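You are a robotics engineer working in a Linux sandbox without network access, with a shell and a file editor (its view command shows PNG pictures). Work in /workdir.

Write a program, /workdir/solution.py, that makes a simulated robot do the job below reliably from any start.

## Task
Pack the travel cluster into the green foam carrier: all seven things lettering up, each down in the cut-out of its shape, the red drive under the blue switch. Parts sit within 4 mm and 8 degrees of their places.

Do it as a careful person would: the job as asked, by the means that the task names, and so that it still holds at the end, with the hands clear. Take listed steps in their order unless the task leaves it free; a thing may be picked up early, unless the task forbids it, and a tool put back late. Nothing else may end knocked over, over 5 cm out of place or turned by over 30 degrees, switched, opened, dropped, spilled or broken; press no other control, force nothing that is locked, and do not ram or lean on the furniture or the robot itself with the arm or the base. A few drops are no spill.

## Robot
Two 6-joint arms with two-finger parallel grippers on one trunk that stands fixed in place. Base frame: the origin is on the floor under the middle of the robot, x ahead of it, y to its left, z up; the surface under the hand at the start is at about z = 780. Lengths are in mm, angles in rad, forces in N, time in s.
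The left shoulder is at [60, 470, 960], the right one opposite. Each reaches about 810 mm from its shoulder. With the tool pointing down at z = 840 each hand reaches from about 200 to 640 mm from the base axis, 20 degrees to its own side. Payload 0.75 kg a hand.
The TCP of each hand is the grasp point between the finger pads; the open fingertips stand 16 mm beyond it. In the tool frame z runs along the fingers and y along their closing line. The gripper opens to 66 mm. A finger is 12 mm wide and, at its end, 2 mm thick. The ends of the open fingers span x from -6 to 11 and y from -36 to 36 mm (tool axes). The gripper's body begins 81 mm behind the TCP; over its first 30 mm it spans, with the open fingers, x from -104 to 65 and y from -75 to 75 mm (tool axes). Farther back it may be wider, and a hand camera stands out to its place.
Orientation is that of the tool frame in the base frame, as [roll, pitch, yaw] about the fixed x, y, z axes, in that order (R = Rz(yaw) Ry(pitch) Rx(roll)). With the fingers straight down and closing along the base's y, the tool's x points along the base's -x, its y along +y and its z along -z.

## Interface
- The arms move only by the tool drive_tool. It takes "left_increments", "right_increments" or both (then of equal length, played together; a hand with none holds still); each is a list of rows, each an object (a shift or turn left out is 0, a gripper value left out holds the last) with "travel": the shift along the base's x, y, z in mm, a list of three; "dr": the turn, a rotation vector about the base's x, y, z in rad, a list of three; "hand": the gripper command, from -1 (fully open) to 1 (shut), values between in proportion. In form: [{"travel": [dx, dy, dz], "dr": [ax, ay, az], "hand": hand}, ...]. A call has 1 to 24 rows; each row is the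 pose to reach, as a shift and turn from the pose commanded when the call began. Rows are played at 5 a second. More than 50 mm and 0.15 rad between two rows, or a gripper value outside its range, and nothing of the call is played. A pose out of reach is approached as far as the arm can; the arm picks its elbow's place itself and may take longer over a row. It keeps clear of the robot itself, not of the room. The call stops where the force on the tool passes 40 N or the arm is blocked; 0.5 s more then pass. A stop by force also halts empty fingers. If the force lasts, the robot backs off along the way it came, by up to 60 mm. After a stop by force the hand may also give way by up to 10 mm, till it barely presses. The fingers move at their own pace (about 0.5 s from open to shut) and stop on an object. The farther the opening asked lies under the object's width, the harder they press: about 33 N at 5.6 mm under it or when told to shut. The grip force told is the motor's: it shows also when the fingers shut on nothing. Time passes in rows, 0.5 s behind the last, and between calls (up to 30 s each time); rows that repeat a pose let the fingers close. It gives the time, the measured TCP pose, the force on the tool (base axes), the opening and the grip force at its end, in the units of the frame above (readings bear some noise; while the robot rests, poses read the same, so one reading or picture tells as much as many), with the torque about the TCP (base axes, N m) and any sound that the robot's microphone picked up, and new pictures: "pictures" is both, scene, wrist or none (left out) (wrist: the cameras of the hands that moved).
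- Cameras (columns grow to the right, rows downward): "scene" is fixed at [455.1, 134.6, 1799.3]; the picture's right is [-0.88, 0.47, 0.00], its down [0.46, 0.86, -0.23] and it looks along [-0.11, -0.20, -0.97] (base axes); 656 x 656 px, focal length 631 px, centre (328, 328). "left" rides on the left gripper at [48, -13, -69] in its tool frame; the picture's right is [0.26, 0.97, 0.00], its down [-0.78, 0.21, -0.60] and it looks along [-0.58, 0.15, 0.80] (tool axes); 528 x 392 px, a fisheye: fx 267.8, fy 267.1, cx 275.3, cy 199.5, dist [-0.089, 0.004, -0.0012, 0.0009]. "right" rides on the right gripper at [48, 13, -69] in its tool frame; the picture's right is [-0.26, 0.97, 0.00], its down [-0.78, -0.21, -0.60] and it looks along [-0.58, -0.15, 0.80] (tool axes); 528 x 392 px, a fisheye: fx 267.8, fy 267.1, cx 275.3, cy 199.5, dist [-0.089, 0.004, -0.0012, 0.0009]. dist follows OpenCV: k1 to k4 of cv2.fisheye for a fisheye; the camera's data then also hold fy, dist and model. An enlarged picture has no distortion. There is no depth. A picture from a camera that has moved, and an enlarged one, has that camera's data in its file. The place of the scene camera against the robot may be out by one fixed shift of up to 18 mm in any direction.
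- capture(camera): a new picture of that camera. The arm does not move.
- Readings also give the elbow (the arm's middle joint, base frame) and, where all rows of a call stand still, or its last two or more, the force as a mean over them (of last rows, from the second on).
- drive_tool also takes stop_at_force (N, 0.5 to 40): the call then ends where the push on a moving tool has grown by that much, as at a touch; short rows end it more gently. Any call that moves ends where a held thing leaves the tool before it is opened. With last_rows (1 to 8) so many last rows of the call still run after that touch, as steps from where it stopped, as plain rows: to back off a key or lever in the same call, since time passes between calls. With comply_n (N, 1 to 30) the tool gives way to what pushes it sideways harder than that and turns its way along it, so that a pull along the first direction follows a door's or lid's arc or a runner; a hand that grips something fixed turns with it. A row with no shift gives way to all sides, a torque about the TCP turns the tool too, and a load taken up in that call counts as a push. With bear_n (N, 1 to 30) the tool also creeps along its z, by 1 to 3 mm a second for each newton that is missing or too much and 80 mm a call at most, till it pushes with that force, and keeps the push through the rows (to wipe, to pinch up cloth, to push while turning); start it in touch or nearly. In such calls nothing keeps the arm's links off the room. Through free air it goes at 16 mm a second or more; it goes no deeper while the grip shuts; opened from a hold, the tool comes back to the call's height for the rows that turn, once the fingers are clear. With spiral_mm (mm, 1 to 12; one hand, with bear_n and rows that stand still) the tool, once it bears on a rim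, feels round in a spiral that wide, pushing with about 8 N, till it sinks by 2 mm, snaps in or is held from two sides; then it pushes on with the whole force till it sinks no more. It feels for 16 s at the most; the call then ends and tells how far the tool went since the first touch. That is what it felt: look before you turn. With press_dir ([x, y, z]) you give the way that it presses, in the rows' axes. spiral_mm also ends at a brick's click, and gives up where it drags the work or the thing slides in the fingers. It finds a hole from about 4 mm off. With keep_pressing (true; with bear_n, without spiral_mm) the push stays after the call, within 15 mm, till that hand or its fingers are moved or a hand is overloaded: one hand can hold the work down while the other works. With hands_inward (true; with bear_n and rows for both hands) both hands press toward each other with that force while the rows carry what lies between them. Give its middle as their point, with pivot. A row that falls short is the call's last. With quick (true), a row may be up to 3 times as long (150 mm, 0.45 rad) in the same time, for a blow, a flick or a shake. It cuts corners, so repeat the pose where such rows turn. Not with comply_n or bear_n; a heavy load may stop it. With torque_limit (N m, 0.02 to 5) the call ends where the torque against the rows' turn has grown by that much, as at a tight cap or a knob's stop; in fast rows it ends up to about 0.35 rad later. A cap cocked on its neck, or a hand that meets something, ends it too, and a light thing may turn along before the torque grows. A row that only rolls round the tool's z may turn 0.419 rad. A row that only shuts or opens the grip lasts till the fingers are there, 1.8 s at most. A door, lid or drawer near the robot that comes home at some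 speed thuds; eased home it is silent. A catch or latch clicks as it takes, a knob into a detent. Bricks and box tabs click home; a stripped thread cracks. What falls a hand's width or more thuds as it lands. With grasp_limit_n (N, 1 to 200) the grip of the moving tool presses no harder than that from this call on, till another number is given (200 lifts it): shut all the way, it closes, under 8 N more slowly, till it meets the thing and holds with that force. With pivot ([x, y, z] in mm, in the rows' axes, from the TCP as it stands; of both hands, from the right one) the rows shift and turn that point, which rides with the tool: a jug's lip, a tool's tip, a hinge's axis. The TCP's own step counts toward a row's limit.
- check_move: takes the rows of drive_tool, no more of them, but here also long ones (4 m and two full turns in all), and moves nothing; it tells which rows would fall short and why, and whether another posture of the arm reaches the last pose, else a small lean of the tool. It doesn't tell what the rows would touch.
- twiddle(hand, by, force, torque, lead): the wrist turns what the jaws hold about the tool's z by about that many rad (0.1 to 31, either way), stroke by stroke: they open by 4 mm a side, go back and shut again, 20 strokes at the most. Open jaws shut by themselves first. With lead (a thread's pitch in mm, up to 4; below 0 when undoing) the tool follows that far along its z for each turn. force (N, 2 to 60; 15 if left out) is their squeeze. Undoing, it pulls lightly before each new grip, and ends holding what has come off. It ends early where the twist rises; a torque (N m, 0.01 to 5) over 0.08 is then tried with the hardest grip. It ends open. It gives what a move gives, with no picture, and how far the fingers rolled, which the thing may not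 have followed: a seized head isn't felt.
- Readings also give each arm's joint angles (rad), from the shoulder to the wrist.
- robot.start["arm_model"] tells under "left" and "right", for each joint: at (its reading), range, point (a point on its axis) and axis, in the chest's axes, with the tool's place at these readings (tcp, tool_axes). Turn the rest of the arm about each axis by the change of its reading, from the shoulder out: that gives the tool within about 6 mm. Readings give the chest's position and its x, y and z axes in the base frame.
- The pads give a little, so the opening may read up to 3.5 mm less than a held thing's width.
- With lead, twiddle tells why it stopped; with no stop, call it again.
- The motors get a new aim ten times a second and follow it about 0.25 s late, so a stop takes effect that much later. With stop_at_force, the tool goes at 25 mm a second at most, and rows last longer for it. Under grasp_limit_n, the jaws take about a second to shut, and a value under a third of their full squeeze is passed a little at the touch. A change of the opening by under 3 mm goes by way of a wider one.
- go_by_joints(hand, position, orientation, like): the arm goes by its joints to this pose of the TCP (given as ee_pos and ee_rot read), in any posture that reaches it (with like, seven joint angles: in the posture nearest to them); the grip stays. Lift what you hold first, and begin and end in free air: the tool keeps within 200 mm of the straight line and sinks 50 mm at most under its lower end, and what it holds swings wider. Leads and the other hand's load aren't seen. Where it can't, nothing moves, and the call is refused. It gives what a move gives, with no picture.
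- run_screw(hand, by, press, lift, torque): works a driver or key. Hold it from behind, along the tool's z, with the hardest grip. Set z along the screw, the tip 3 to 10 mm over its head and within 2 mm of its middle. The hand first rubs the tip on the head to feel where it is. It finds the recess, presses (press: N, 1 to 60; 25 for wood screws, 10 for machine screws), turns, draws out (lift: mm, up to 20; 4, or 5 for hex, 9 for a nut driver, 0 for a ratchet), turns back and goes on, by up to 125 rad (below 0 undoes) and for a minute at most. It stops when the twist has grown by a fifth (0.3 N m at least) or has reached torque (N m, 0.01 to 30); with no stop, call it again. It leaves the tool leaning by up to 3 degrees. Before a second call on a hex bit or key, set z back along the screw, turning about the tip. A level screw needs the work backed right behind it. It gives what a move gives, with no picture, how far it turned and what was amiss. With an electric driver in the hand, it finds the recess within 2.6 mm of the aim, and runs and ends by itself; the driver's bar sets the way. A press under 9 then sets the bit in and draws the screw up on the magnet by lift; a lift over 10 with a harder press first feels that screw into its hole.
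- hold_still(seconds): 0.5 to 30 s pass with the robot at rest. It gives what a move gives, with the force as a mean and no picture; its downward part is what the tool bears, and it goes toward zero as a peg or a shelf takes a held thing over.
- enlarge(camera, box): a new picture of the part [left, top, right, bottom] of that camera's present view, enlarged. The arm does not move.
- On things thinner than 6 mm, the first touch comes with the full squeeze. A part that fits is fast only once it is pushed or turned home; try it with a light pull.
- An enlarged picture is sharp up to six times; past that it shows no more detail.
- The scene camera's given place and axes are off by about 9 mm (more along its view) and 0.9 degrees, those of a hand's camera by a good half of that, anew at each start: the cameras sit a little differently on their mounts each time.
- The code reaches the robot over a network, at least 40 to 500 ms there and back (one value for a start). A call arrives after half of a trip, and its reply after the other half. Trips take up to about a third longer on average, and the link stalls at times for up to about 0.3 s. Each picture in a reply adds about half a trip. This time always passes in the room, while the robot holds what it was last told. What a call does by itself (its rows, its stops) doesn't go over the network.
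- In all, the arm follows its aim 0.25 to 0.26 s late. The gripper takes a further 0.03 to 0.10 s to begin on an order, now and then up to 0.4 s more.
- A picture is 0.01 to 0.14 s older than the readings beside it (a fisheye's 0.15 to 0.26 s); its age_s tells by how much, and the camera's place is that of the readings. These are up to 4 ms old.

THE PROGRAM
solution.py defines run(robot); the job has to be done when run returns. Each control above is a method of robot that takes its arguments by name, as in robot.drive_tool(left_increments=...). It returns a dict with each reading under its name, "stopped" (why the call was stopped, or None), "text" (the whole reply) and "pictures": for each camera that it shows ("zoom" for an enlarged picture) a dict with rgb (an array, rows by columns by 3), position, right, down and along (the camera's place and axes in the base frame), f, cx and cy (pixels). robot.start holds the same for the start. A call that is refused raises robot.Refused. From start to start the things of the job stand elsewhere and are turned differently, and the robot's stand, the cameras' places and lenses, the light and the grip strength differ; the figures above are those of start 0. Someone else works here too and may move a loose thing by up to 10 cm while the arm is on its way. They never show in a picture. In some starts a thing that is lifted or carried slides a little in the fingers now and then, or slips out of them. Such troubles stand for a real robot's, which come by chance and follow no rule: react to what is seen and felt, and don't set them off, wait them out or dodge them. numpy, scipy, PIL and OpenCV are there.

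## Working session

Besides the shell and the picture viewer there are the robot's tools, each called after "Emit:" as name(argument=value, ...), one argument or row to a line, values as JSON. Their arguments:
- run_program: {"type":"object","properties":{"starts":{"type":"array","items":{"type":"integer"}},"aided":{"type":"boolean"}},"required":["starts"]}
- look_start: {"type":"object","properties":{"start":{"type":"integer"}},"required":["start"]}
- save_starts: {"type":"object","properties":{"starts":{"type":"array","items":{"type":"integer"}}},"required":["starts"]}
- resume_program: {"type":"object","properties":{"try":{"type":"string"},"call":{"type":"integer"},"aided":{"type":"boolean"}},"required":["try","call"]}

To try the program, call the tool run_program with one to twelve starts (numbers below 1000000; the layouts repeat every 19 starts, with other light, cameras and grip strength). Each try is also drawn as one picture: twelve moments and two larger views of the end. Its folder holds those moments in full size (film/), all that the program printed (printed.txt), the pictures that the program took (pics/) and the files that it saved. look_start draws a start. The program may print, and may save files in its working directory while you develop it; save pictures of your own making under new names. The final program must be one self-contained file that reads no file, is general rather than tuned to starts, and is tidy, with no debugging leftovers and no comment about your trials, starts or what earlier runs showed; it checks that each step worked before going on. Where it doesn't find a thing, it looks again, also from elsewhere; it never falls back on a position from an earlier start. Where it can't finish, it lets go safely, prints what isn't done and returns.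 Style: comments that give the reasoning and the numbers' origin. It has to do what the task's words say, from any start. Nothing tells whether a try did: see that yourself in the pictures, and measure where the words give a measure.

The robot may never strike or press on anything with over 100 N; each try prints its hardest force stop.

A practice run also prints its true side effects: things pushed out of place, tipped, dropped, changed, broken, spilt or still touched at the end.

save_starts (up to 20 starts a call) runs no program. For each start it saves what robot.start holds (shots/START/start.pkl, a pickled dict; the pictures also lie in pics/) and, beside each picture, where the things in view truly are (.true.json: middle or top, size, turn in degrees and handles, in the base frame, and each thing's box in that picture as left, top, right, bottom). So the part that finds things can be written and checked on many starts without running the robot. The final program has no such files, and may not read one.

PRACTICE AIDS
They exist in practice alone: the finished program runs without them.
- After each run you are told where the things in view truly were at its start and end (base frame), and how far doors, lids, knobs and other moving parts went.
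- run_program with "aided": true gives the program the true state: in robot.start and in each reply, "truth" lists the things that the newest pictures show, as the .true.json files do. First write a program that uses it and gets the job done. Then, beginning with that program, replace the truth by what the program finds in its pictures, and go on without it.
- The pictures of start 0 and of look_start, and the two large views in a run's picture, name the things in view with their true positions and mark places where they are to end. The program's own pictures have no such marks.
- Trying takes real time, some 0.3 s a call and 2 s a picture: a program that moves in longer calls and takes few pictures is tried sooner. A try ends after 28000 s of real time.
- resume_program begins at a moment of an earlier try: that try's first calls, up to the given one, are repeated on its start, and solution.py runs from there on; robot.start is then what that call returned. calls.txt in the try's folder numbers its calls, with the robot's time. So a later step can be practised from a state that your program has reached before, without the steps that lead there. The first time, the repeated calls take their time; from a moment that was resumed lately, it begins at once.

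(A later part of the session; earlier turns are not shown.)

```bash
cd /workdir/runs; sed -n 1,160p 026_start98/log.txt | cut -c1-220
```

```text
    go left [ 224.1  517.  1116.1] miss [ 0.4  0.6 -6.9  0.9  0.1 -0.3] open 66.0 
    go right [ 224.1 -517.  1116.1] miss [-0.4  0.5 -3.7 -0.8  0.1 -0. ] open 66.0 
      #1 S carrier at [425.1 -48.2 818. ] yaw -90.0 tilt 0.2 moved [ 1.2  2.1  4.   0.  -0.2 -0. ] q 1.00 602 n1
      #1 S carrier at [425.1 -48.2 818. ] yaw -90.0 tilt 0.2 moved [ 1.2  2.1  4.   0.  -0.2 -0. ] q 1.00 602 n1
    go left [390.4   0.9 980.5] miss [-0.6  0.7 14.3 -1.2 -1.   0.4] open 66.0 
      #2 W carrier at [396.8 -54.2 822.6] yaw -95.9 tilt 5.0 moved [  6.  -28.3   8.6  -3.3  -3.8  -6. ] q 1.00 438 n1
    go left [ 224.1  517.  1116.1] miss [ -1.1   0.2 -12.4   1.1   0.6  -0.2] open 66.0 
    go right [425.  -48.3 980.5] miss [-0.3  1.4 12.   0.6 -0.2  0.1] open 66.0 
      #3 W carrier at [413.4 -43.1 808.5] yaw -90.1 tilt 2.8 moved [ -5.1 -11.7  -5.5  -2.2   1.8  -0.1] q 0.98 353 n1
    go right [ 224.1 -517.  1116.1] miss [ -0.1  -3.9 -14.8  -0.3   1.5   0. ] open 66.0 
  shift [-10.2   2.5  -4. ] [(array([4.9, 1.2, 5.9]), np.float64(-6.1), np.float64(0.97)), (array([-2.8, -0.1,  0.1]), np.float64(6.0), np.float64(0.84))]
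      #4 S carrier at [414.8 -45.7 814. ] yaw -90.0 tilt 0.2 moved [ 0.   0.   0.   0.  -0.2 -0. ] q 1.00 602 n1
      #4 S red drive at [ 289.6 -173.1  779.4] yaw 80.7 tilt 0.3 moved [-2.5  1.4 -0.6  0.3  0.1  2.7] q 1.00 167 n1
      #4 S blue switch at [500.2 220.8 779.3] yaw 2.3 tilt 0.4 moved [-0.3  0.3 -0.7  0.4  0.1  2.3] q 0.87 194 n1
      #4 S white node at [ 530.4 -297.4  779.9] yaw -1.6 tilt 0.4 moved [ 0.4  0.1 -0.1 -0.4  0.1 -1.6] q 0.73 128 n3
      #4 S white node at [328.8 227.6 779.6] yaw 90.6 tilt 0.6 moved [ 0.1  1.2 -0.4  0.6 -0.1  0.6] q 1.00 176 n1
      #4 S white node at [ 790.7 -510.8  780.1] yaw 0.8 tilt 0.1 moved [  2.   -4.2   0.1   0.   -0.1 -17.2] q 0.63 69 n3
      #4 S orange battery at [ 357.2 -503.7  779.6] yaw 20.7 tilt 0.6 moved [ 0.6 -0.4 -0.4 -0.6 -0.1  2.7] q 0.75 139 n3
      #4 S black charger at [ 582.5 -116.9  779.9] yaw 29.3 tilt 0.3 moved [-0.4  0.4 -0.1 -0.3 -0.  -0.7] q 0.92 134 n1
      #4 S yellow aerial at [ 372.9 -373.4  779.9] yaw -6.7 tilt 0.2 moved [ 0.4 -0.9 -0.1 -0.1 -0.1 -6.7] q 0.92 122 n1
  survey carrier [414.8 -45.7] -90.0 [('node', 329.0, 227.0, 780.0, 91), ('drive', 290.0, -173.0, 780.0, 81), ('aerial', 373.0, -373.0, 780.0, -7), ('charger', 582.0, -117.0, 780.0, 29), ('switch', 500.0, 220.0, 780.0, 2
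== drag black charger [-26.2 -30.2   0. ] right lean -20 t=40 cpu=4 mem=183
    go right [ 549.3 -128.3  867.9] miss [ 3.   5.6 14.7  1.2 -2.1  0.1] open 66.0 
      #5 W black charger at [ 581.5 -116.1  778.6] yaw 28.3 tilt 0.5 moved [-0.5  1.  -1.4  0.5  0.1 -1. ] q 1.00 111 n1
    go right [ 564.2 -122.   820.4] miss [ 1.2 -2.2  1.3  0.3 -0.2 -0.2] open 66.0 
      #6 W black charger at [ 581.8 -116.5  778.5] yaw 28.2 tilt 0.7 moved [ 0.1 -0.2 -0.1  0.4  0.6 -0.1] q 0.96 107 n1
    go right [ 564.7 -122.2  820.3] miss [-0.5 -2.2 -2.7 -0.1  0.5 -0.3] open 66.0 
    go right [ 573.2 -119.4  795.8] miss [ 0.8 -1.  -7.1 -0.2  0.7 -1.1] open 65.7 
    go right [ 573.2 -119.4  795.8] miss [-0.9 -3.1 -5.8 -0.1  0.6 -1. ] open 65.4 T
!! a finger has met something on its way down
    go right [ 559.  -121.5  843.7] miss [-2.9 -1.4  5.9 -0.2 -0.3  0.7] open 66.0 
    go right [ 224.1 -517.  1116.1] miss [ -2.5  -2.5 -14.5   0.4  -2.4   0.4] open 66.0 
      #7 S carrier at [414.8 -45.7 814. ] yaw -90.0 tilt 0.2 moved [-0.  -0.   0.   0.  -0.2 -0. ] q 1.00 602 n1
      #7 S red drive at [ 289.6 -173.2  779.4] yaw 81.0 tilt 0.3 moved [-2.4  1.7 -0.6  0.3  0.1 -3. ] q 1.00 167 n1
      #7 S blue switch at [500.3 220.8 779.2] yaw 2.2 tilt 0.4 moved [-0.2  0.3 -0.8  0.4  0.1  2.2] q 0.89 198 n1
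      #7 S white node at [ 530.4 -297.5  779.9] yaw -1.6 tilt 0.4 moved [ 0.4  0.  -0.1 -0.4  0.  -1.6] q 0.73 129 n3
      #7 S white node at [328.8 227.5 779.6] yaw 90.6 tilt 0.6 moved [ 0.   1.2 -0.4  0.6 -0.1  0.6] q 1.00 176 n1
      #7 S orange battery at [ 357.1 -503.8  779.6] yaw 20.8 tilt 0.6 moved [ 0.5 -0.5 -0.4 -0.6 -0.1  2.8] q 0.72 133 n3
      #7 S black charger at [ 582.4 -116.9  779.9] yaw 29.3 tilt 0.3 moved [-0.4  0.4 -0.1 -0.3  0.  -0.7] q 0.96 140 n1
      #7 S yellow aerial at [ 372.9 -373.3  779.9] yaw -6.4 tilt 0.2 moved [ 0.4 -0.8 -0.1 -0.1 -0.1 -6.4] q 0.89 118 n1
  survey carrier [414.8 -45.7] -90.0 [('node', 329.0, 227.0, 780.0, 91), ('drive', 290.0, -173.0, 780.0, 81), ('charger', 582.0, -117.0, 780.0, 29), ('aerial', 373.0, -373.0, 780.0, -6), ('switch', 500.0, 220.0, 780.0, 2
== drag black charger [-26.2 -30.2   0. ] right lean -20 t=82 cpu=8 mem=183
    go right [ 549.3 -128.3  867.9] miss [ 7.2  3.9 16.9  1.7 -2.7  0.3] open 60.0 
      #8 W black charger at [ 581.  -115.9  778. ] yaw 28.5 tilt 0.7 moved [-0.8  1.4 -2.   0.7  0.3 -0.9] q 0.99 110 n1
    go right [ 563.9 -121.9  819.8] miss [-1.6  0.2 -1.6 -0.6  0.3 -0.3] open 60.0 
      #9 W black charger at [ 582.6 -117.2  778.4] yaw 28.1 tilt 0.4 moved [ 0.6 -1.6  0.4  0.2  0.3 -0.4] q 0.97 108 n1
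    go right [ 573.8 -120.1  795.8] miss [-0.4  0.3 -6.2  0.1  0.3 -0.2] open 59.7 
    go right [ 573.8 -120.1  795.8] miss [-1.9 -0.7 -6.9  0.2  0.4 -0.4] open 59.4 T
!! a finger has met something on its way down
    go right [ 562.1 -125.9  843.7] miss [-2.7  2.3  4.9  0.  -0.2  0.7] open 66.0 
    go right [ 224.1 -517.  1116.1] miss [ -2.4  -3.9 -13.1   0.4  -2.2   0.3] open 66.0 
      #10 S carrier at [414.8 -45.7 814. ] yaw -90.0 tilt 0.2 moved [ 0.   0.   0.   0.  -0.2  0. ] q 1.00 602 n1
      #10 S red drive at [ 289.6 -173.2  779.4] yaw 80.6 tilt 0.3 moved [-2.5  1.4 -0.6  0.3  0.1  2.6] q 1.00 167 n1
      #10 S blue switch at [500.3 220.7 779.2] yaw 2.3 tilt 0.4 moved [-0.2  0.2 -0.8  0.4  0.   2.3] q 0.86 191 n3
      #10 S white node at [ 530.4 -297.5  779.9] yaw -1.7 tilt 0.4 moved [ 0.4  0.  -0.1 -0.4  0.1 -1.7] q 0.73 129 n3
      #10 S white node at [328.8 227.6 779.6] yaw 90.6 tilt 0.6 moved [ 0.1  1.2 -0.4  0.6 -0.1  0.6] q 1.00 176 n1
      #10 S orange battery at [ 357.2 -503.7  779.8] yaw 20.9 tilt 0.5 moved [ 0.6 -0.4 -0.2 -0.5 -0.2  2.9] q 0.69 128 n3
      #10 S black charger at [ 582.2 -116.9  779.9] yaw 29.5 tilt 0.3 moved [-0.6  0.5 -0.1 -0.3  0.  -0.5] q 0.90 132 n1
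      #10 S yellow aerial at [ 372.9 -373.4  779.9] yaw -7.1 tilt 0.2 moved [ 0.4 -0.9 -0.1 -0.2 -0.1 -7.1] q 0.93 124 n1
  survey carrier [414.8 -45.7] -90.0 [('node', 329.0, 227.0, 780.0, 91), ('drive', 290.0, -173.0, 780.0, 81), ('aerial', 373.0, -373.0, 780.0, -7), ('charger', 582.0, -117.0, 780.0, 29), ('switch', 500.0, 220.0, 780.0, 2
== drag black charger [-26.2 -30.2   0. ] right lean -20 t=116 cpu=10 mem=183
    go right [ 550.9 -127.4  867.9] miss [ 5.3  5.4 15.   1.5 -2.5  0.3] open 60.0 
      #11 W black charger at [ 581.2 -116.1  777.8] yaw 28.5 tilt 0.8 moved [-0.5  1.  -2.2  0.8  0.3 -1. ] q 0.99 110 n1
    go right [ 565.9 -121.3  819.7] miss [ 0.2 -1.  -0.5 -0.   0.1 -0.1] open 60.0 
      #12 W black charger at [ 582.1 -115.2  778.9] yaw 27.9 tilt 1.2 moved [ 1.   0.8  1.1  0.9  0.9 -0.6] q 0.95 105 n1
    go right [ 575.5 -117.3  796.3] miss [ 1.1 -3.3 -5.7 -0.2  0.6 -1.2] open 59.7 
    go right [ 575.5 -117.3  796.3] miss [ 0.8 -3.9 -5.4 -0.   0.2 -1.1] open 59.7 T
!! a finger has met something on its way down
    go right [ 561.3 -120.1  844. ] miss [-3.3  0.8  4.8 -0.3 -0.1  0.8] open 65.7 
    go right [ 224.1 -517.  1116.1] miss [ -3.1  -3.7 -13.3   0.5  -2.4   0.5] open 65.7 
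      #13 S carrier at [414.8 -45.7 814. ] yaw -90.0 tilt 0.2 moved [-0.   0.   0.   0.  -0.2  0. ] q 1.00 602 n1
      #13 S red drive at [ 289.5 -173.2  779.4] yaw 80.5 tilt 0.3 moved [-2.5  1.5 -0.6  0.3  0.1  2.5] q 1.00 167 n1
      #13 S blue switch at [500.2 220.8 779.2] yaw 2.4 tilt 0.4 moved [-0.3  0.3 -0.8  0.4  0.1  2.4] q 0.87 194 n1
      #13 S white node at [ 530.4 -297.4  780. ] yaw -1.6 tilt 0.4 moved [ 0.4  0.1 -0.  -0.4  0.1 -1.6] q 0.73 129 n3
      #13 S white node at [328.8 227.6 779.6] yaw 90.6 tilt 0.6 moved [ 0.1  1.2 -0.4  0.6 -0.1  0.6] q 1.00 176 n1
      #13 S orange battery at [ 357.3 -503.6  779.8] yaw 20.9 tilt 0.5 moved [ 0.7 -0.3 -0.2 -0.5 -0.2  2.9] q 0.69 129 n3
      #13 S black charger at [ 582.6 -113.4  779.9] yaw 29.4 tilt 0.3 moved [ 0.2  1.2 -0.1 -0.3  0.  -0.6] q 0.96 140 n1
      #13 S yellow aerial at [ 372.9 -373.4  779.9] yaw -6.9 tilt 0.2 moved [ 0.4 -0.9 -0.1 -0.2 -0.1 -6.9] q 0.93 124 n1
  survey carrier [414.8 -45.7] -90.0 [('node', 329.0, 227.0, 780.0, 91), ('drive', 290.0, -173.0, 780.0, 80), ('charger', 583.0, -113.0, 780.0, 29), ('aerial', 373.0, -373.0, 780.0, -7), ('switch', 500.0, 220.0, 780.0, 2
== drag black charger [-26.1 -30.3   0. ] right lean -20 t=150 cpu=13 mem=183
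    go right [ 551.2 -123.9  867.9] miss [ 6.   4.6 13.   1.3 -2.5 -0. ] open 65.7 
      #14 W black charger at [ 581.5 -112.6  777.3] yaw 28.3 tilt 0.6 moved [-0.6  1.1 -2.7  0.6 -0.  -1.2] q 0.99 110 n1
    go right [ 566.  -117.6  819.1] miss [ 1.1  0.1  2.4  0.3 -0.2 -0.3] open 65.7 
      #15 W black charger at [ 582.7 -114.3  778.9] yaw 27.9 tilt 0.5 moved [ 0.2 -1.7  1.6  0.3  0.4 -0.3] q 0.99 110 n1
    go right [ 575.7 -116.3  796.3] miss [ 1.  -1.9 -5.5  0.1  0.3 -0.8] open 65.4 
    go right [ 575.7 -116.3  796.3] miss [-1.5 -3.3 -5.7 -0.5  0.7 -0.7] open 65.4 T
!! a finger has met something on its way down
    go right [ 562.2 -118.4  844.6] miss [-3.8  0.4  3.5 -0.4  0.1  0.8] open 65.7 
    go right [ 224.1 -517.  1116.1] miss [ -2.1  -3.4 -13.4   0.5  -2.3   0.2] open 65.7 
      #16 S carrier at [414.8 -45.7 814. ] yaw -90.0 tilt 0.2 moved [ 0.  -0.   0.   0.  -0.2 -0. ] q 1.00 602 n1
      #16 S red drive at [ 289.6 -173.1  779.4] yaw 80.5 tilt 0.3 moved [-2.5  1.4 -0.6  0.3  0.1  2.5] q 1.00 167 n1
      #16 S blue switch at [500.2 220.7 779.3] yaw 2.3 tilt 0.4 moved [-0.3  0.2 -0.7  0.4  0.1  2.3] q 0.86 192 n1
      #16 S white node at [ 530.4 -297.4  779.9] yaw -1.6 tilt 0.4 moved [ 0.4  0.1 -0.1 -0.4  0.  -1.6] q 0.73 129 n3
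      #16 S white node at [328.8 227.6 779.6] yaw 90.6 tilt 0.6 moved [ 0.1  1.2 -0.4  0.6 -0.1  0.6] q 1.00 176 n1
      #16 S orange battery at [ 357.3 -503.6  779.8] yaw 20.6 tilt 0.6 moved [ 0.7 -0.3 -0.2 -0.6 -0.2  2.6] q 0.69 129 n3
      #16 S black charger at [ 582.7 -113.5  779.9] yaw 29.4 tilt 0.4 moved [ 0.2  1.  -0.1 -0.3  0.1 -0.6] q 0.98 143 n1
      #16 S yellow aerial at [ 372.9 -373.5  779.9] yaw -7.1 tilt 0.2 moved [ 0.4 -1.  -0.1 -0.2 -0.1 -7.1] q 0.95 127 n1
  survey carrier [414.8 -45.7] -90.0 [('node', 329.0, 227.0, 780.0, 91), ('drive', 290.0, -173.0, 780.0, 80), ('charger', 583.0, -113.0, 780.0, 29), ('aerial', 373.0, -373.0, 780.0, -7), ('switch', 500.0, 220.0, 780.0, 2
== drag black charger [-26.1 -30.3   0. ] right lean -20 t=181 cpu=16 mem=183
    go right [ 547.8 -126.   867.9] miss [ 5.4  4.9 13.3  1.4 -2.1  0.2] open 59.7 
      #17 W black charger at [ 581.8 -113.1  777.2] yaw 28.0 tilt 0.4 moved [-0.6  0.6 -2.8  0.4 -0.  -1.4] q 1.00 111 n1
    go right [ 562.7 -119.9  819. ] miss [ 1.1  1.2  3.4 -0.1 -0.4 -0. ] open 59.7 
      #18 W black charger at [ 582.6 -114.   778.6] yaw 28.0 tilt 0.6 moved [ 0.3 -1.   1.4  0.4  0.5 -0.1] q 0.99 110 n1
    go right [ 572.2 -117.9  796. ] miss [-0.6 -0.6 -5.7 -0.   0.2 -0.7] open 59.4 
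    go right [ 572.2 -117.9  796. ] miss [-2.4 -1.8 -5.8 -0.1  0.7 -0.7] open 59.1 T
!! a finger has met something on its way down
    go right [ 560.7 -122.9  844.4] miss [-3.6 -1.3  2.6 -0.2 -0.1  0.5] open 66.0 
    go right [ 224.1 -517.  1116.1] miss [ -1.3  -2.5 -13.1   0.3  -2.4   0.3] open 66.0 
      #19 S carrier at [414.8 -45.7 814. ] yaw -90.0 tilt 0.2 moved [ 0.   0.   0.   0.  -0.2  0. ] q 1.00 602 n1
      #19 S red drive at [ 289.6 -173.1  779.4] yaw 80.7 tilt 0.3 moved [-2.5  1.4 -0.6  0.3  0.1  2.7] q 1.00 167 n1
      #19 S blue switch at [500.3 220.7 779.2] yaw 2.3 tilt 0.4 moved [-0.2  0.2 -0.8  0.4  0.1  2.3] q 0.90 200 n1
      #19 S white node at [ 530.4 -297.5  779.9] yaw -1.6 tilt 0.4 moved [ 0.4  0.  -0.1 -0.4  0.1 -1.6] q 0.73 129 n3
      #19 S white node at [328.8 227.6 779.6] yaw 90.6 tilt 0.6 moved [ 0.1  1.2 -0.4  0.6 -0.1  0.6] q 1.00 176 n1
      #19 S orange battery at [ 357.2 -503.8  779.8] yaw 20.8 tilt 0.6 moved [ 0.6 -0.5 -0.2 -0.6 -0.2  2.8] q 0.68 127 n3
      #19 S black charger at [ 582.7 -113.4  779.9] yaw 29.3 tilt 0.3 moved [ 0.3  1.1 -0.1 -0.3 -0.  -0.7] q 0.96 140 n1
      #19 S yellow aerial at [ 372.9 -373.4  779.9] yaw -6.8 tilt 0.2 moved [ 0.4 -0.9 -0.1 -0.2 -0.2 -6.8] q 0.94 125 n1
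  survey carrier [414.8 -45.7] -90.0 [('node', 329.0, 227.0, 780.0, 91), ('drive', 290.0, -173.0, 780.0, 81), ('aerial', 373.0, -373.0, 780.0, -7), ('charger', 583.0, -113.0, 780.0, 29), ('switch', 500.0, 220.0, 780.0, 2
== drag black charger [-26.1 -30.3   0. ] right lean -20 t=214 cpu=19 mem=183
    go right [ 547.8 -125.9  867.9] miss [ 4.5  4.  14.6  1.3 -2.3  0.5] open 66.0 
      #20 W black charger at [ 581.8 -112.9  777.2] yaw 28.1 tilt 0.4 moved [-0.5  0.7 -2.8  0.4 -0.1 -1.2] q 0.98 109 n1
    go right [ 562.7 -119.7  819.1] miss [ 1.6 -0.9  0.6  0.  -0.3  0. ] open 66.0 
      #21 W black charger at [ 582.6 -113.7  778.5] yaw 28.2 tilt 1.3 moved [ 0.4 -0.9  1.2  1.   0.8  0.1] q 0.99 110 n1
    go right [ 564.1 -120.7  820.3] miss [0.1 0.3 0.6 0.1 0.  0. ] open 66.0 
    go right [ 572.5 -117.9  795.8] miss [-0.7 -0.9 -6.  -0.4  0.4 -0.8] open 65.7 
    go right [ 572.5 -117.9  795.8] miss [-1.2 -1.5 -5.7  0.   0.5 -0.9] open 65.4 T
!! a finger has met something on its way down
    go right [ 559.  -121.3  844.2] miss [-2.6 -0.4  3.9 -0.3  0.1  0.4] open 66.0 
    go right [ 224.1 -517.  1116.1] miss [ -3.7  -3.1 -14.2   0.5  -2.4   0.6] open 66.0 
      #22 S carrier at [414.8 -45.7 814.1] yaw -90.0 tilt 0.2 moved [-0.   0.   0.1  0.  -0.2  0. ] q 1.00 602 n1
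      #22 S red drive at [ 289.6 -173.2  779.4] yaw 80.6 tilt 0.3 moved [-2.6  1.4 -0.6  0.3  0.1  2.6] q 1.00 167 n1
      #22 S blue switch at [500.2 220.8 779.2] yaw 2.4 tilt 0.4 moved [-0.3  0.3 -0.8  0.4  0.1  2.4] q 0.87 195 n1
      #22 S white node at [ 530.4 -297.5  779.9] yaw -1.7 tilt 0.4 moved [ 0.4  0.  -0.1 -0.4  0.  -1.7] q 0.73 129 n3
      #22 S white node at [328.8 227.6 779.6] yaw 90.6 tilt 0.6 moved [ 0.1  1.2 -0.4  0.6 -0.1  0.6] q 1.00 176 n1
      #22 S orange battery at [ 357.2 -503.7  779.7] yaw 20.7 tilt 0.6 moved [ 0.6 -0.4 -0.3 -0.6 -0.1  2.7] q 0.70 131 n3
      #22 S black charger at [ 582.6 -113.5  780. ] yaw 29.6 tilt 0.3 moved [ 0.2  1.1 -0.  -0.3  0.1 -0.4] q 0.95 139 n1
      #22 S yellow aerial at [ 372.8 -373.5  779.9] yaw -7.3 tilt 0.2 moved [ 0.3 -1.  -0.1 -0.2 -0.1 -7.3] q 0.92 123 n1
  survey carrier [414.8 -45.7] -90.0 [('node', 329.0, 227.0, 780.0, 91), ('drive', 290.0, -173.0, 780.0, 81), ('aerial', 373.0, -373.0, 780.0, -7), ('charger', 583.0, -113.0, 780.0, 30), ('switch', 500.0, 220.0, 780.0, 2
== drag black charger [-33.  -22.5   0. ] right lean -20 t=243 cpu=22 mem=183
    go right [ 548.  -119.1  867.9] miss [ 4.6  5.5 15.6  1.3 -2.1  0.4] open 66.0 
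      #23 W black charger at [ 581.9 -113.1  776.5] yaw 28.4 tilt 0.7 moved [-0.5  0.5 -3.5  0.7  0.1 -1.2] q 1.00 111 n1
    go right [ 564.  -116.1  818.3] miss [ 1.3 -1.1 -1.1 -0.  -0.6 -0.3] open 66.0 
      #24 W black charger at [ 582.7 -118.2  784.6] yaw 26.9 tilt 0.8 moved [-1.7 -4.5  8.1  0.5  0.6 -1.5] q 1.00 103 n1
    go right [ 564.9 -120.5  826.4] miss [-1.4 -1.9 -1.8 -0.1  0.6 -0.3] open 66.0 
    go right [ 573.8 -119.4  801.9] miss [ 0.2  0.6  0.3  0.1  0.2 -0.1] open 66.0 
    go right [ 541.  -141.5  801.7] miss [-2.2  0.5 -0.6 -0.2  0.1  0.3] open 48.6 T
    go right [ 543.1 -142.   802.4] miss [ 0.4  0.3  0.6  0.  -0.  -0. ] open 48.6 
    go right [ 527.6 -144.   845.2] miss [-2.5 -0.5 -2.3 -0.4  0.2  0.1] open 65.7 
    go right [ 224.1 -517.  1116.1] miss [ -2.5  -3.2 -11.3   0.8  -1.9   0.1] open 65.7 
      #25 S carrier at [414.8 -45.7 814. ] yaw -90.0 tilt 0.2 moved [ 0.  -0.   0.   0.  -0.2 -0. ] q 1.00 602 n1
      #25 S red drive at [ 289.6 -173.2  779.4] yaw 80.6 tilt 0.3 moved [-2.6  1.4 -0.6  0.3  0.1  2.6] q 1.00 167 n1
      #25 S blue switch at [500.2 220.7 779.3] yaw 2.3 tilt 0.4 moved [-0.3  0.2 -0.7  0.3  0.1  2.3] q 0.84 188 n3
      #25 S white node at [ 530.4 -297.4  779.9] yaw -1.6 tilt 0.4 moved [ 0.4  0.1 -0.1 -0.4  0.  -1.6] q 0.73 128 n3
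      #25 S white node at [328.8 227.6 779.6] yaw 90.5 tilt 0.6 moved [ 0.1  1.2 -0.4  0.6 -0.1  0.5] q 1.00 176 n1
      #25 S orange battery at [ 357.1 -503.8  779.6] yaw 20.8 tilt 0.6 moved [ 0.5 -0.4 -0.4 -0.5 -0.1  2.8] q 0.69 129 n3
      #25 S black charger at [ 553.3 -135.   779.9] yaw 26.1 tilt 0.4 moved [-2.2  0.5 -0.1 -0.4  0.1  2.1] q 0.95 138 n1
      #25 S yellow aerial at [ 372.9 -373.4  779.9] yaw -7.2 tilt 0.2 moved [ 0.4 -0.9 -0.1 -0.2 -0.1 -7.2] q 0.93 124 n1
  survey carrier [414.8 -45.7] -90.0 [('node', 329.0, 227.0, 780.0, 91), ('drive', 290.0, -173.0, 780.0, 81), ('aerial', 373.0, -373.0, 780.0, -7), ('charger', 553.0, -135.0, 780.0, 26), ('switch', 500.0, 220.0, 780.0, 2
== pack white node from [329.1 227.5 780. ] left lean -0 t=278 cpu=25 mem=342
    go left [329.  231.7 883. ] miss [ 1.8 -2.4  4.4 -1.5 -2.  -0. ] open 54.0 
      #26 W white node at [325.2 223.3 777. ] yaw 93.1 tilt 0.7 moved [-4.2  3.9 -3.  -0.7  0.1  2.6] q 1.00 149 n1
```

```bash
cd /workdir/dev; cat parts/10_base.py parts/20_things.py; ls ../runs/026_start98 ../runs/026_start98/pics | head -60; python3 til.py 3 1 ../runs/026_start98/dbg/{004,005,006,021,023,024}.png
```

```text
"""Pack the seven things of the travel cluster into the green foam carrier.

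The work is a loop: look at the whole table, choose one step, make it, check it.

- The scene camera finds the carrier and the things by their colours and outlines.
- The arms' readings err by more than a cut-out's clearance, so every grip and every insertion is
  steered by the hand's camera, which sees the fingers, the thing and the carrier in one picture.
- A thing goes in tilted, one corner first, and the cut-out's walls lead it to its place.
- What one hand cannot reach is set down for the other, or is slid nearer. If that is the carrier,
  it is slid back at the end.
- A thing that slips out is looked for again, and is turned lettering up if it fell on another face.

Lengths are in mm and angles in rad, in the robot's base frame unless another is named.
"""

import copy
import itertools
from collections import Counter, namedtuple
from functools import partial

import cv2
import numpy as np
from scipy.ndimage import gaussian_filter
from scipy.spatial import ConvexHull, cKDTree
from scipy.spatial.transform import Rotation

DEG = np.pi / 180
UP = np.array([0.0, 0.0, 1.0])


# ---------------------------------------------------------------- poses (4 x 4 matrices, mm)

def pose(rot, place):
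    m = np.zeros(np.shape(rot)[:-2] + (4, 4))
    m[..., :3, :3], m[..., :3, 3], m[..., 3, 3] = rot, place, 1
    return m


def inverse(m):
    return np.linalg.inv(m)


def apply(m, points):
    """Points given in the frame(s) m, in the frame that m is given in."""
    place = m[:3, 3] if m.ndim == 2 else m[..., None, :3, 3]
    return np.asarray(points, float) @ np.swapaxes(m[..., :3, :3], -1, -2) + place


def turn(vector):
    return cv2.Rodrigues(np.asarray(vector, float))[0]


def about(axis, angle):
    """The turn(s) about the x (0), y (1) or z (2) axis."""
    rot = np.zeros(np.shape(angle) + (3, 3))
    a, b = (axis + 1) % 3, (axis + 2) % 3
    rot[..., axis, axis] = 1
    rot[..., a, a] = rot[..., b, b] = np.cos(angle)
    rot[..., b, a], rot[..., a, b] = np.sin(angle), -np.sin(angle)
    return rot


def turn_vector(rot):
    return Rotation.from_matrix(rot).as_rotvec()


def level(x, y, z, yaw=0.0):
    return pose(about(2, yaw), [x, y, z])


def shifted(m, by):
    return pose(m[..., :3, :3], m[..., :3, 3] + by)


def raised(m, by):
    return shifted(m, UP * by)


def yaw_of(m):
    return np.arctan2(m[..., 1, 0], m[..., 0, 0])


def tilt_of(m):
    return np.arccos(np.clip(m[2, 2], -1, 1))


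def wrap(angle, period=2 * np.pi):
    return (angle + period / 2) % period - period / 2


def norm(v):
    return np.linalg.norm(v, axis=-1)


def unit(v):
    return v / (norm(v)[..., None] + 1e-12)


def difference(a, b):
    """Shift and turn that take pose b to pose a, in the axes that both are given in."""
    return np.r_[a[:3, 3] - b[:3, 3], turn_vector(a[:3, :3] @ b[:3, :3].T)]


def between(a, b, share):
    step = difference(b, a) * share
    return pose(turn(step[3:]) @ a[:3, :3], a[:3, 3] + step[:3])


class Trouble(Exception):
    """A step did not work; the hands are in a state from which the job can go on."""


class Stopped(Trouble):
    """The robot ended a move early, for a force or a block."""


# ---------------------------------------------------------------- the things and the carrier
# All sizes were measured in close pictures. A thing's frame lies in the middle of its underside,
# x along its length; the carrier's frame lies in the middle of the foam's top.

TABLE = 780.0
FOAM_TOP = TABLE + 34
FOAM = np.array([334.0, 154.0])
CLEARANCE = 1.2                  # between a thing and each wall of its cut-out
PROUD = 11.0                     # how far the packed things stand over the foam


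def rounded_ring(length, width, radius, z):
    """Points round a level rectangle with rounded corners, anticlockwise."""
    arcs = np.linspace(0, np.pi / 2, 12 if radius > 10 else 5)
    ring = []
    for quarter, signs in enumerate([(1, 1), (-1, 1), (-1, -1), (1, -1)]):
        angles = arcs + quarter * np.pi / 2
        middle = (np.array([length, width]) / 2 - radius) * signs
        ring.append(middle + radius * np.c_[np.cos(angles), np.sin(angles)])
    ring = np.vstack(ring)
    return np.c_[ring, np.full(len(ring), z)]


class Kind:
    """A kind of thing: a box with rounded upright edges and a 1 mm bevel."""

    def __init__(self, name, colour, size, radius):
        self.name, self.colour, self.size = name, colour, np.array(size, float)
        self.length, self.width, self.height = self.size
        self.radius, self.round = radius, 2 * radius == self.width
        # The turn about the vertical after which it fits its cut-out again.
        self.period = np.pi / 8 if self.round else np.pi / 2 if self.length == self.width else np.pi
        self.like_turns = pose(about(2, np.arange(0, 2 * np.pi - 0.01, self.period)), 0)
        self.hull = np.vstack([
            rounded_ring(self.length - 2 * bevel, self.width - 2 * bevel, radius - bevel, z)
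            for bevel, z in [(1, 0), (0, 1), (0, self.height - 1), (1, self.height)]])
        self.flat = self     # the same thing lying lettering up


class Lie(Kind):
    """A thing that rests on another face after a fall, or on its way back to lying lettering up.

    `rot` turns it so. A quarter turn that brings its x end to the top makes it the `next` kind."""

    def __init__(self, flat, rot, next_kind, next_yaw=0.0):
        size = np.round(np.abs(rot) @ flat.size)
        super().__init__(flat.name, flat.colour, size, flat.radius if size[2] == flat.height else 2)
        self.flat, self.flat_pose = flat, pose(rot, UP * self.height / 2 - rot @ UP * flat.height / 2)
        self.hull = apply(self.flat_pose, flat.hull)
        self.next = next_kind
        self.next_pose = pose(about(1, np.pi / 2) @ about(2, next_yaw), [-self.length / 2, 0, self.height / 2])


def add_lies(kind):
    """On its end, a thing has its lettering toward x, as far as that is known."""
    kind.on_end = Lie(kind, about(1, np.pi / 2) @ about(2, np.pi), kind, np.pi)
    kind.on_end.period, kind.on_end.like_turns = 2 * np.pi, np.eye(4)[None]
    kind.blank = Lie(kind, about(0, np.pi), kind.on_end)
    kind.shapes = [kind, kind.on_end]     # those that differ in their outline
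    if kind.length > kind.width > kind.height:
        kind.shapes.append(Lie(kind, about(0, np.pi / 2), kind.on_end, np.pi / 2))
    return kind


DRIVE = add_lies(Kind("red drive", "red", (72, 44, 16), 5))
SWITCH = add_lies(Kind("blue switch", "blue", (94, 56, 23), 4))
NODE = add_lies(Kind("white node", "white", (80, 38, 22), 7))
BATTERY = add_lies(Kind("orange battery", "orange", (97, 24, 24), 4))
CHARGER = add_lies(Kind("black charger", "black", (44, 44, 28), 5))
AERIAL = add_lies(Kind("yellow aerial", "yellow", (50, 50, 23), 25))
CARRIER = Kind("carrier", "foam", (342, 162, FOAM_TOP - TABLE), 2)


class Pocket:
    """A cut-out: its rim and its floor as poses of the thing in the carrier's frame."""

    def __init__(self, kind, x, y, yaw=0.0, rim=0.0, top=PROUD):
        self.kind = kind
        self.rim = level(x, y, rim, yaw)
        self.floor = level(x, y, top - kind.height, yaw)
        self.size = kind.size[:2] + 2 * CLEARANCE


DRIVE_POCKET = Pocket(DRIVE, 20, 24, rim=-12, top=-13)     # it is cut into the floor of the next
SWITCH_POCKET = Pocket(SWITCH, 20, 24)
POCKETS = [DRIVE_POCKET, SWITCH_POCKET, Pocket(NODE, -131, 0, np.pi / 2), Pocket(NODE, -71, 0, np.pi / 2),
           Pocket(BATTERY, 20, -50), Pocket(CHARGER, 120, -37), Pocket(AERIAL, 120, 34)]
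NOTCH = np.array([28.0, 76.0])   # the finger room across the switch's cut-out


def along_edges(corners, step):
    """Evenly spread points on a closed line, and its direction at each."""
    ahead = np.roll(corners, -1, 0) - corners
    ends = np.r_[0, np.cumsum(norm(ahead))]
    marks = np.arange(step / 2, ends[-1], step)
    side = np.searchsorted(ends, marks, "right") - 1
    return corners[side] + unit(ahead[side]) * (marks - ends[side])[:, None], unit(ahead[side])


def foam_edges():
    """Points on the edges of the foam's top, and at each the way off the foam."""
    (a, b), (c, d) = SWITCH_POCKET.size / 2, NOTCH / 2
    half = np.array([(a, -b, 0), (a, b, 0), (c, b, 0), (c, d, 0), (-c, d, 0), (-c, b, 0)])
    rings = [rounded_ring(*FOAM, 0, 0)[::-1], apply(SWITCH_POCKET.rim, np.vstack([half, -half]))]
    for pocket in POCKETS[2:]:
        radius = pocket.size[0] / 2 if pocket.kind.round else 0
        rings.append(apply(pocket.rim, rounded_ring(*pocket.size, radius, 0)))
    points, ahead = (np.vstack(part) for part in zip(*[along_edges(ring, 4.0) for ring in rings]))
    return points, np.cross(UP, ahead)


FOAM_EDGES = foam_edges()


# ---------------------------------------------------------------- the fingers
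# Corners in the tool frame, y counted outward from the finger's inner face (from the hand cameras).

FINGERTIP = 16.0
FINGER_OUTLINE = np.array([(13.8, 13.3, -8), (9.3, 1.7, 16), (9.3, 0, 16), (-0.8, 0, 16), (-11.7, 3, -15)])
FINGER_PARTS = [np.vstack([FINGER_OUTLINE, [(-0.8, 1.7, 16), (-9.7, 14, -9), (15, 3, -15)]]),
                np.array([(x, y, z) for x, y, z in
                          [(-12, 3, -15), (-10, 14, -8), (-11, 24, -12), (-14, 30, -24), (-26, 36, -55),
                           (-26, 5, -55), (15, 3, -15), (14, 14, -8), (15, 24, -12), (17, 30, -24),
                           (22, 36, -55), (22, 5, -55)]])]


def finger(points, side, opening):
    """Points of the finger on one side (-1 or 1), in the tool frame."""
    return (points + [0, opening / 2, 0]) * [1, side, 1]
../runs/026_start98:
calls.txt
clutter.pkl
dbg
film
film.png
log.txt
moves.pkl
pics
printed.txt
solution.py

../runs/026_start98/pics:
000_left.json
000_left.png
000_right.json
000_right.png
000_scene.json
000_scene.png
004_scene.json
004_scene.png
007_left.json
007_left.png
011_right.json
011_right.png
015_scene.json
015_scene.png
016_scene.json
016_scene.png
021_right.json
021_right.png
023_right.json
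023_right.png
035_scene.json
035_scene.png
040_right.json
040_right.png
042_right.json
042_right.png
052_scene.json
052_scene.png
056_right.json
056_right.png
059_right.json
059_right.png
068_scene.json
068_scene.png
072_right.json
072_right.png
075_right.json
075_right.png
083_scene.json
083_scene.png
087_right.json
087_right.png
089_right.json
089_right.png
098_scene.json
098_scene.png
102_right.json
```

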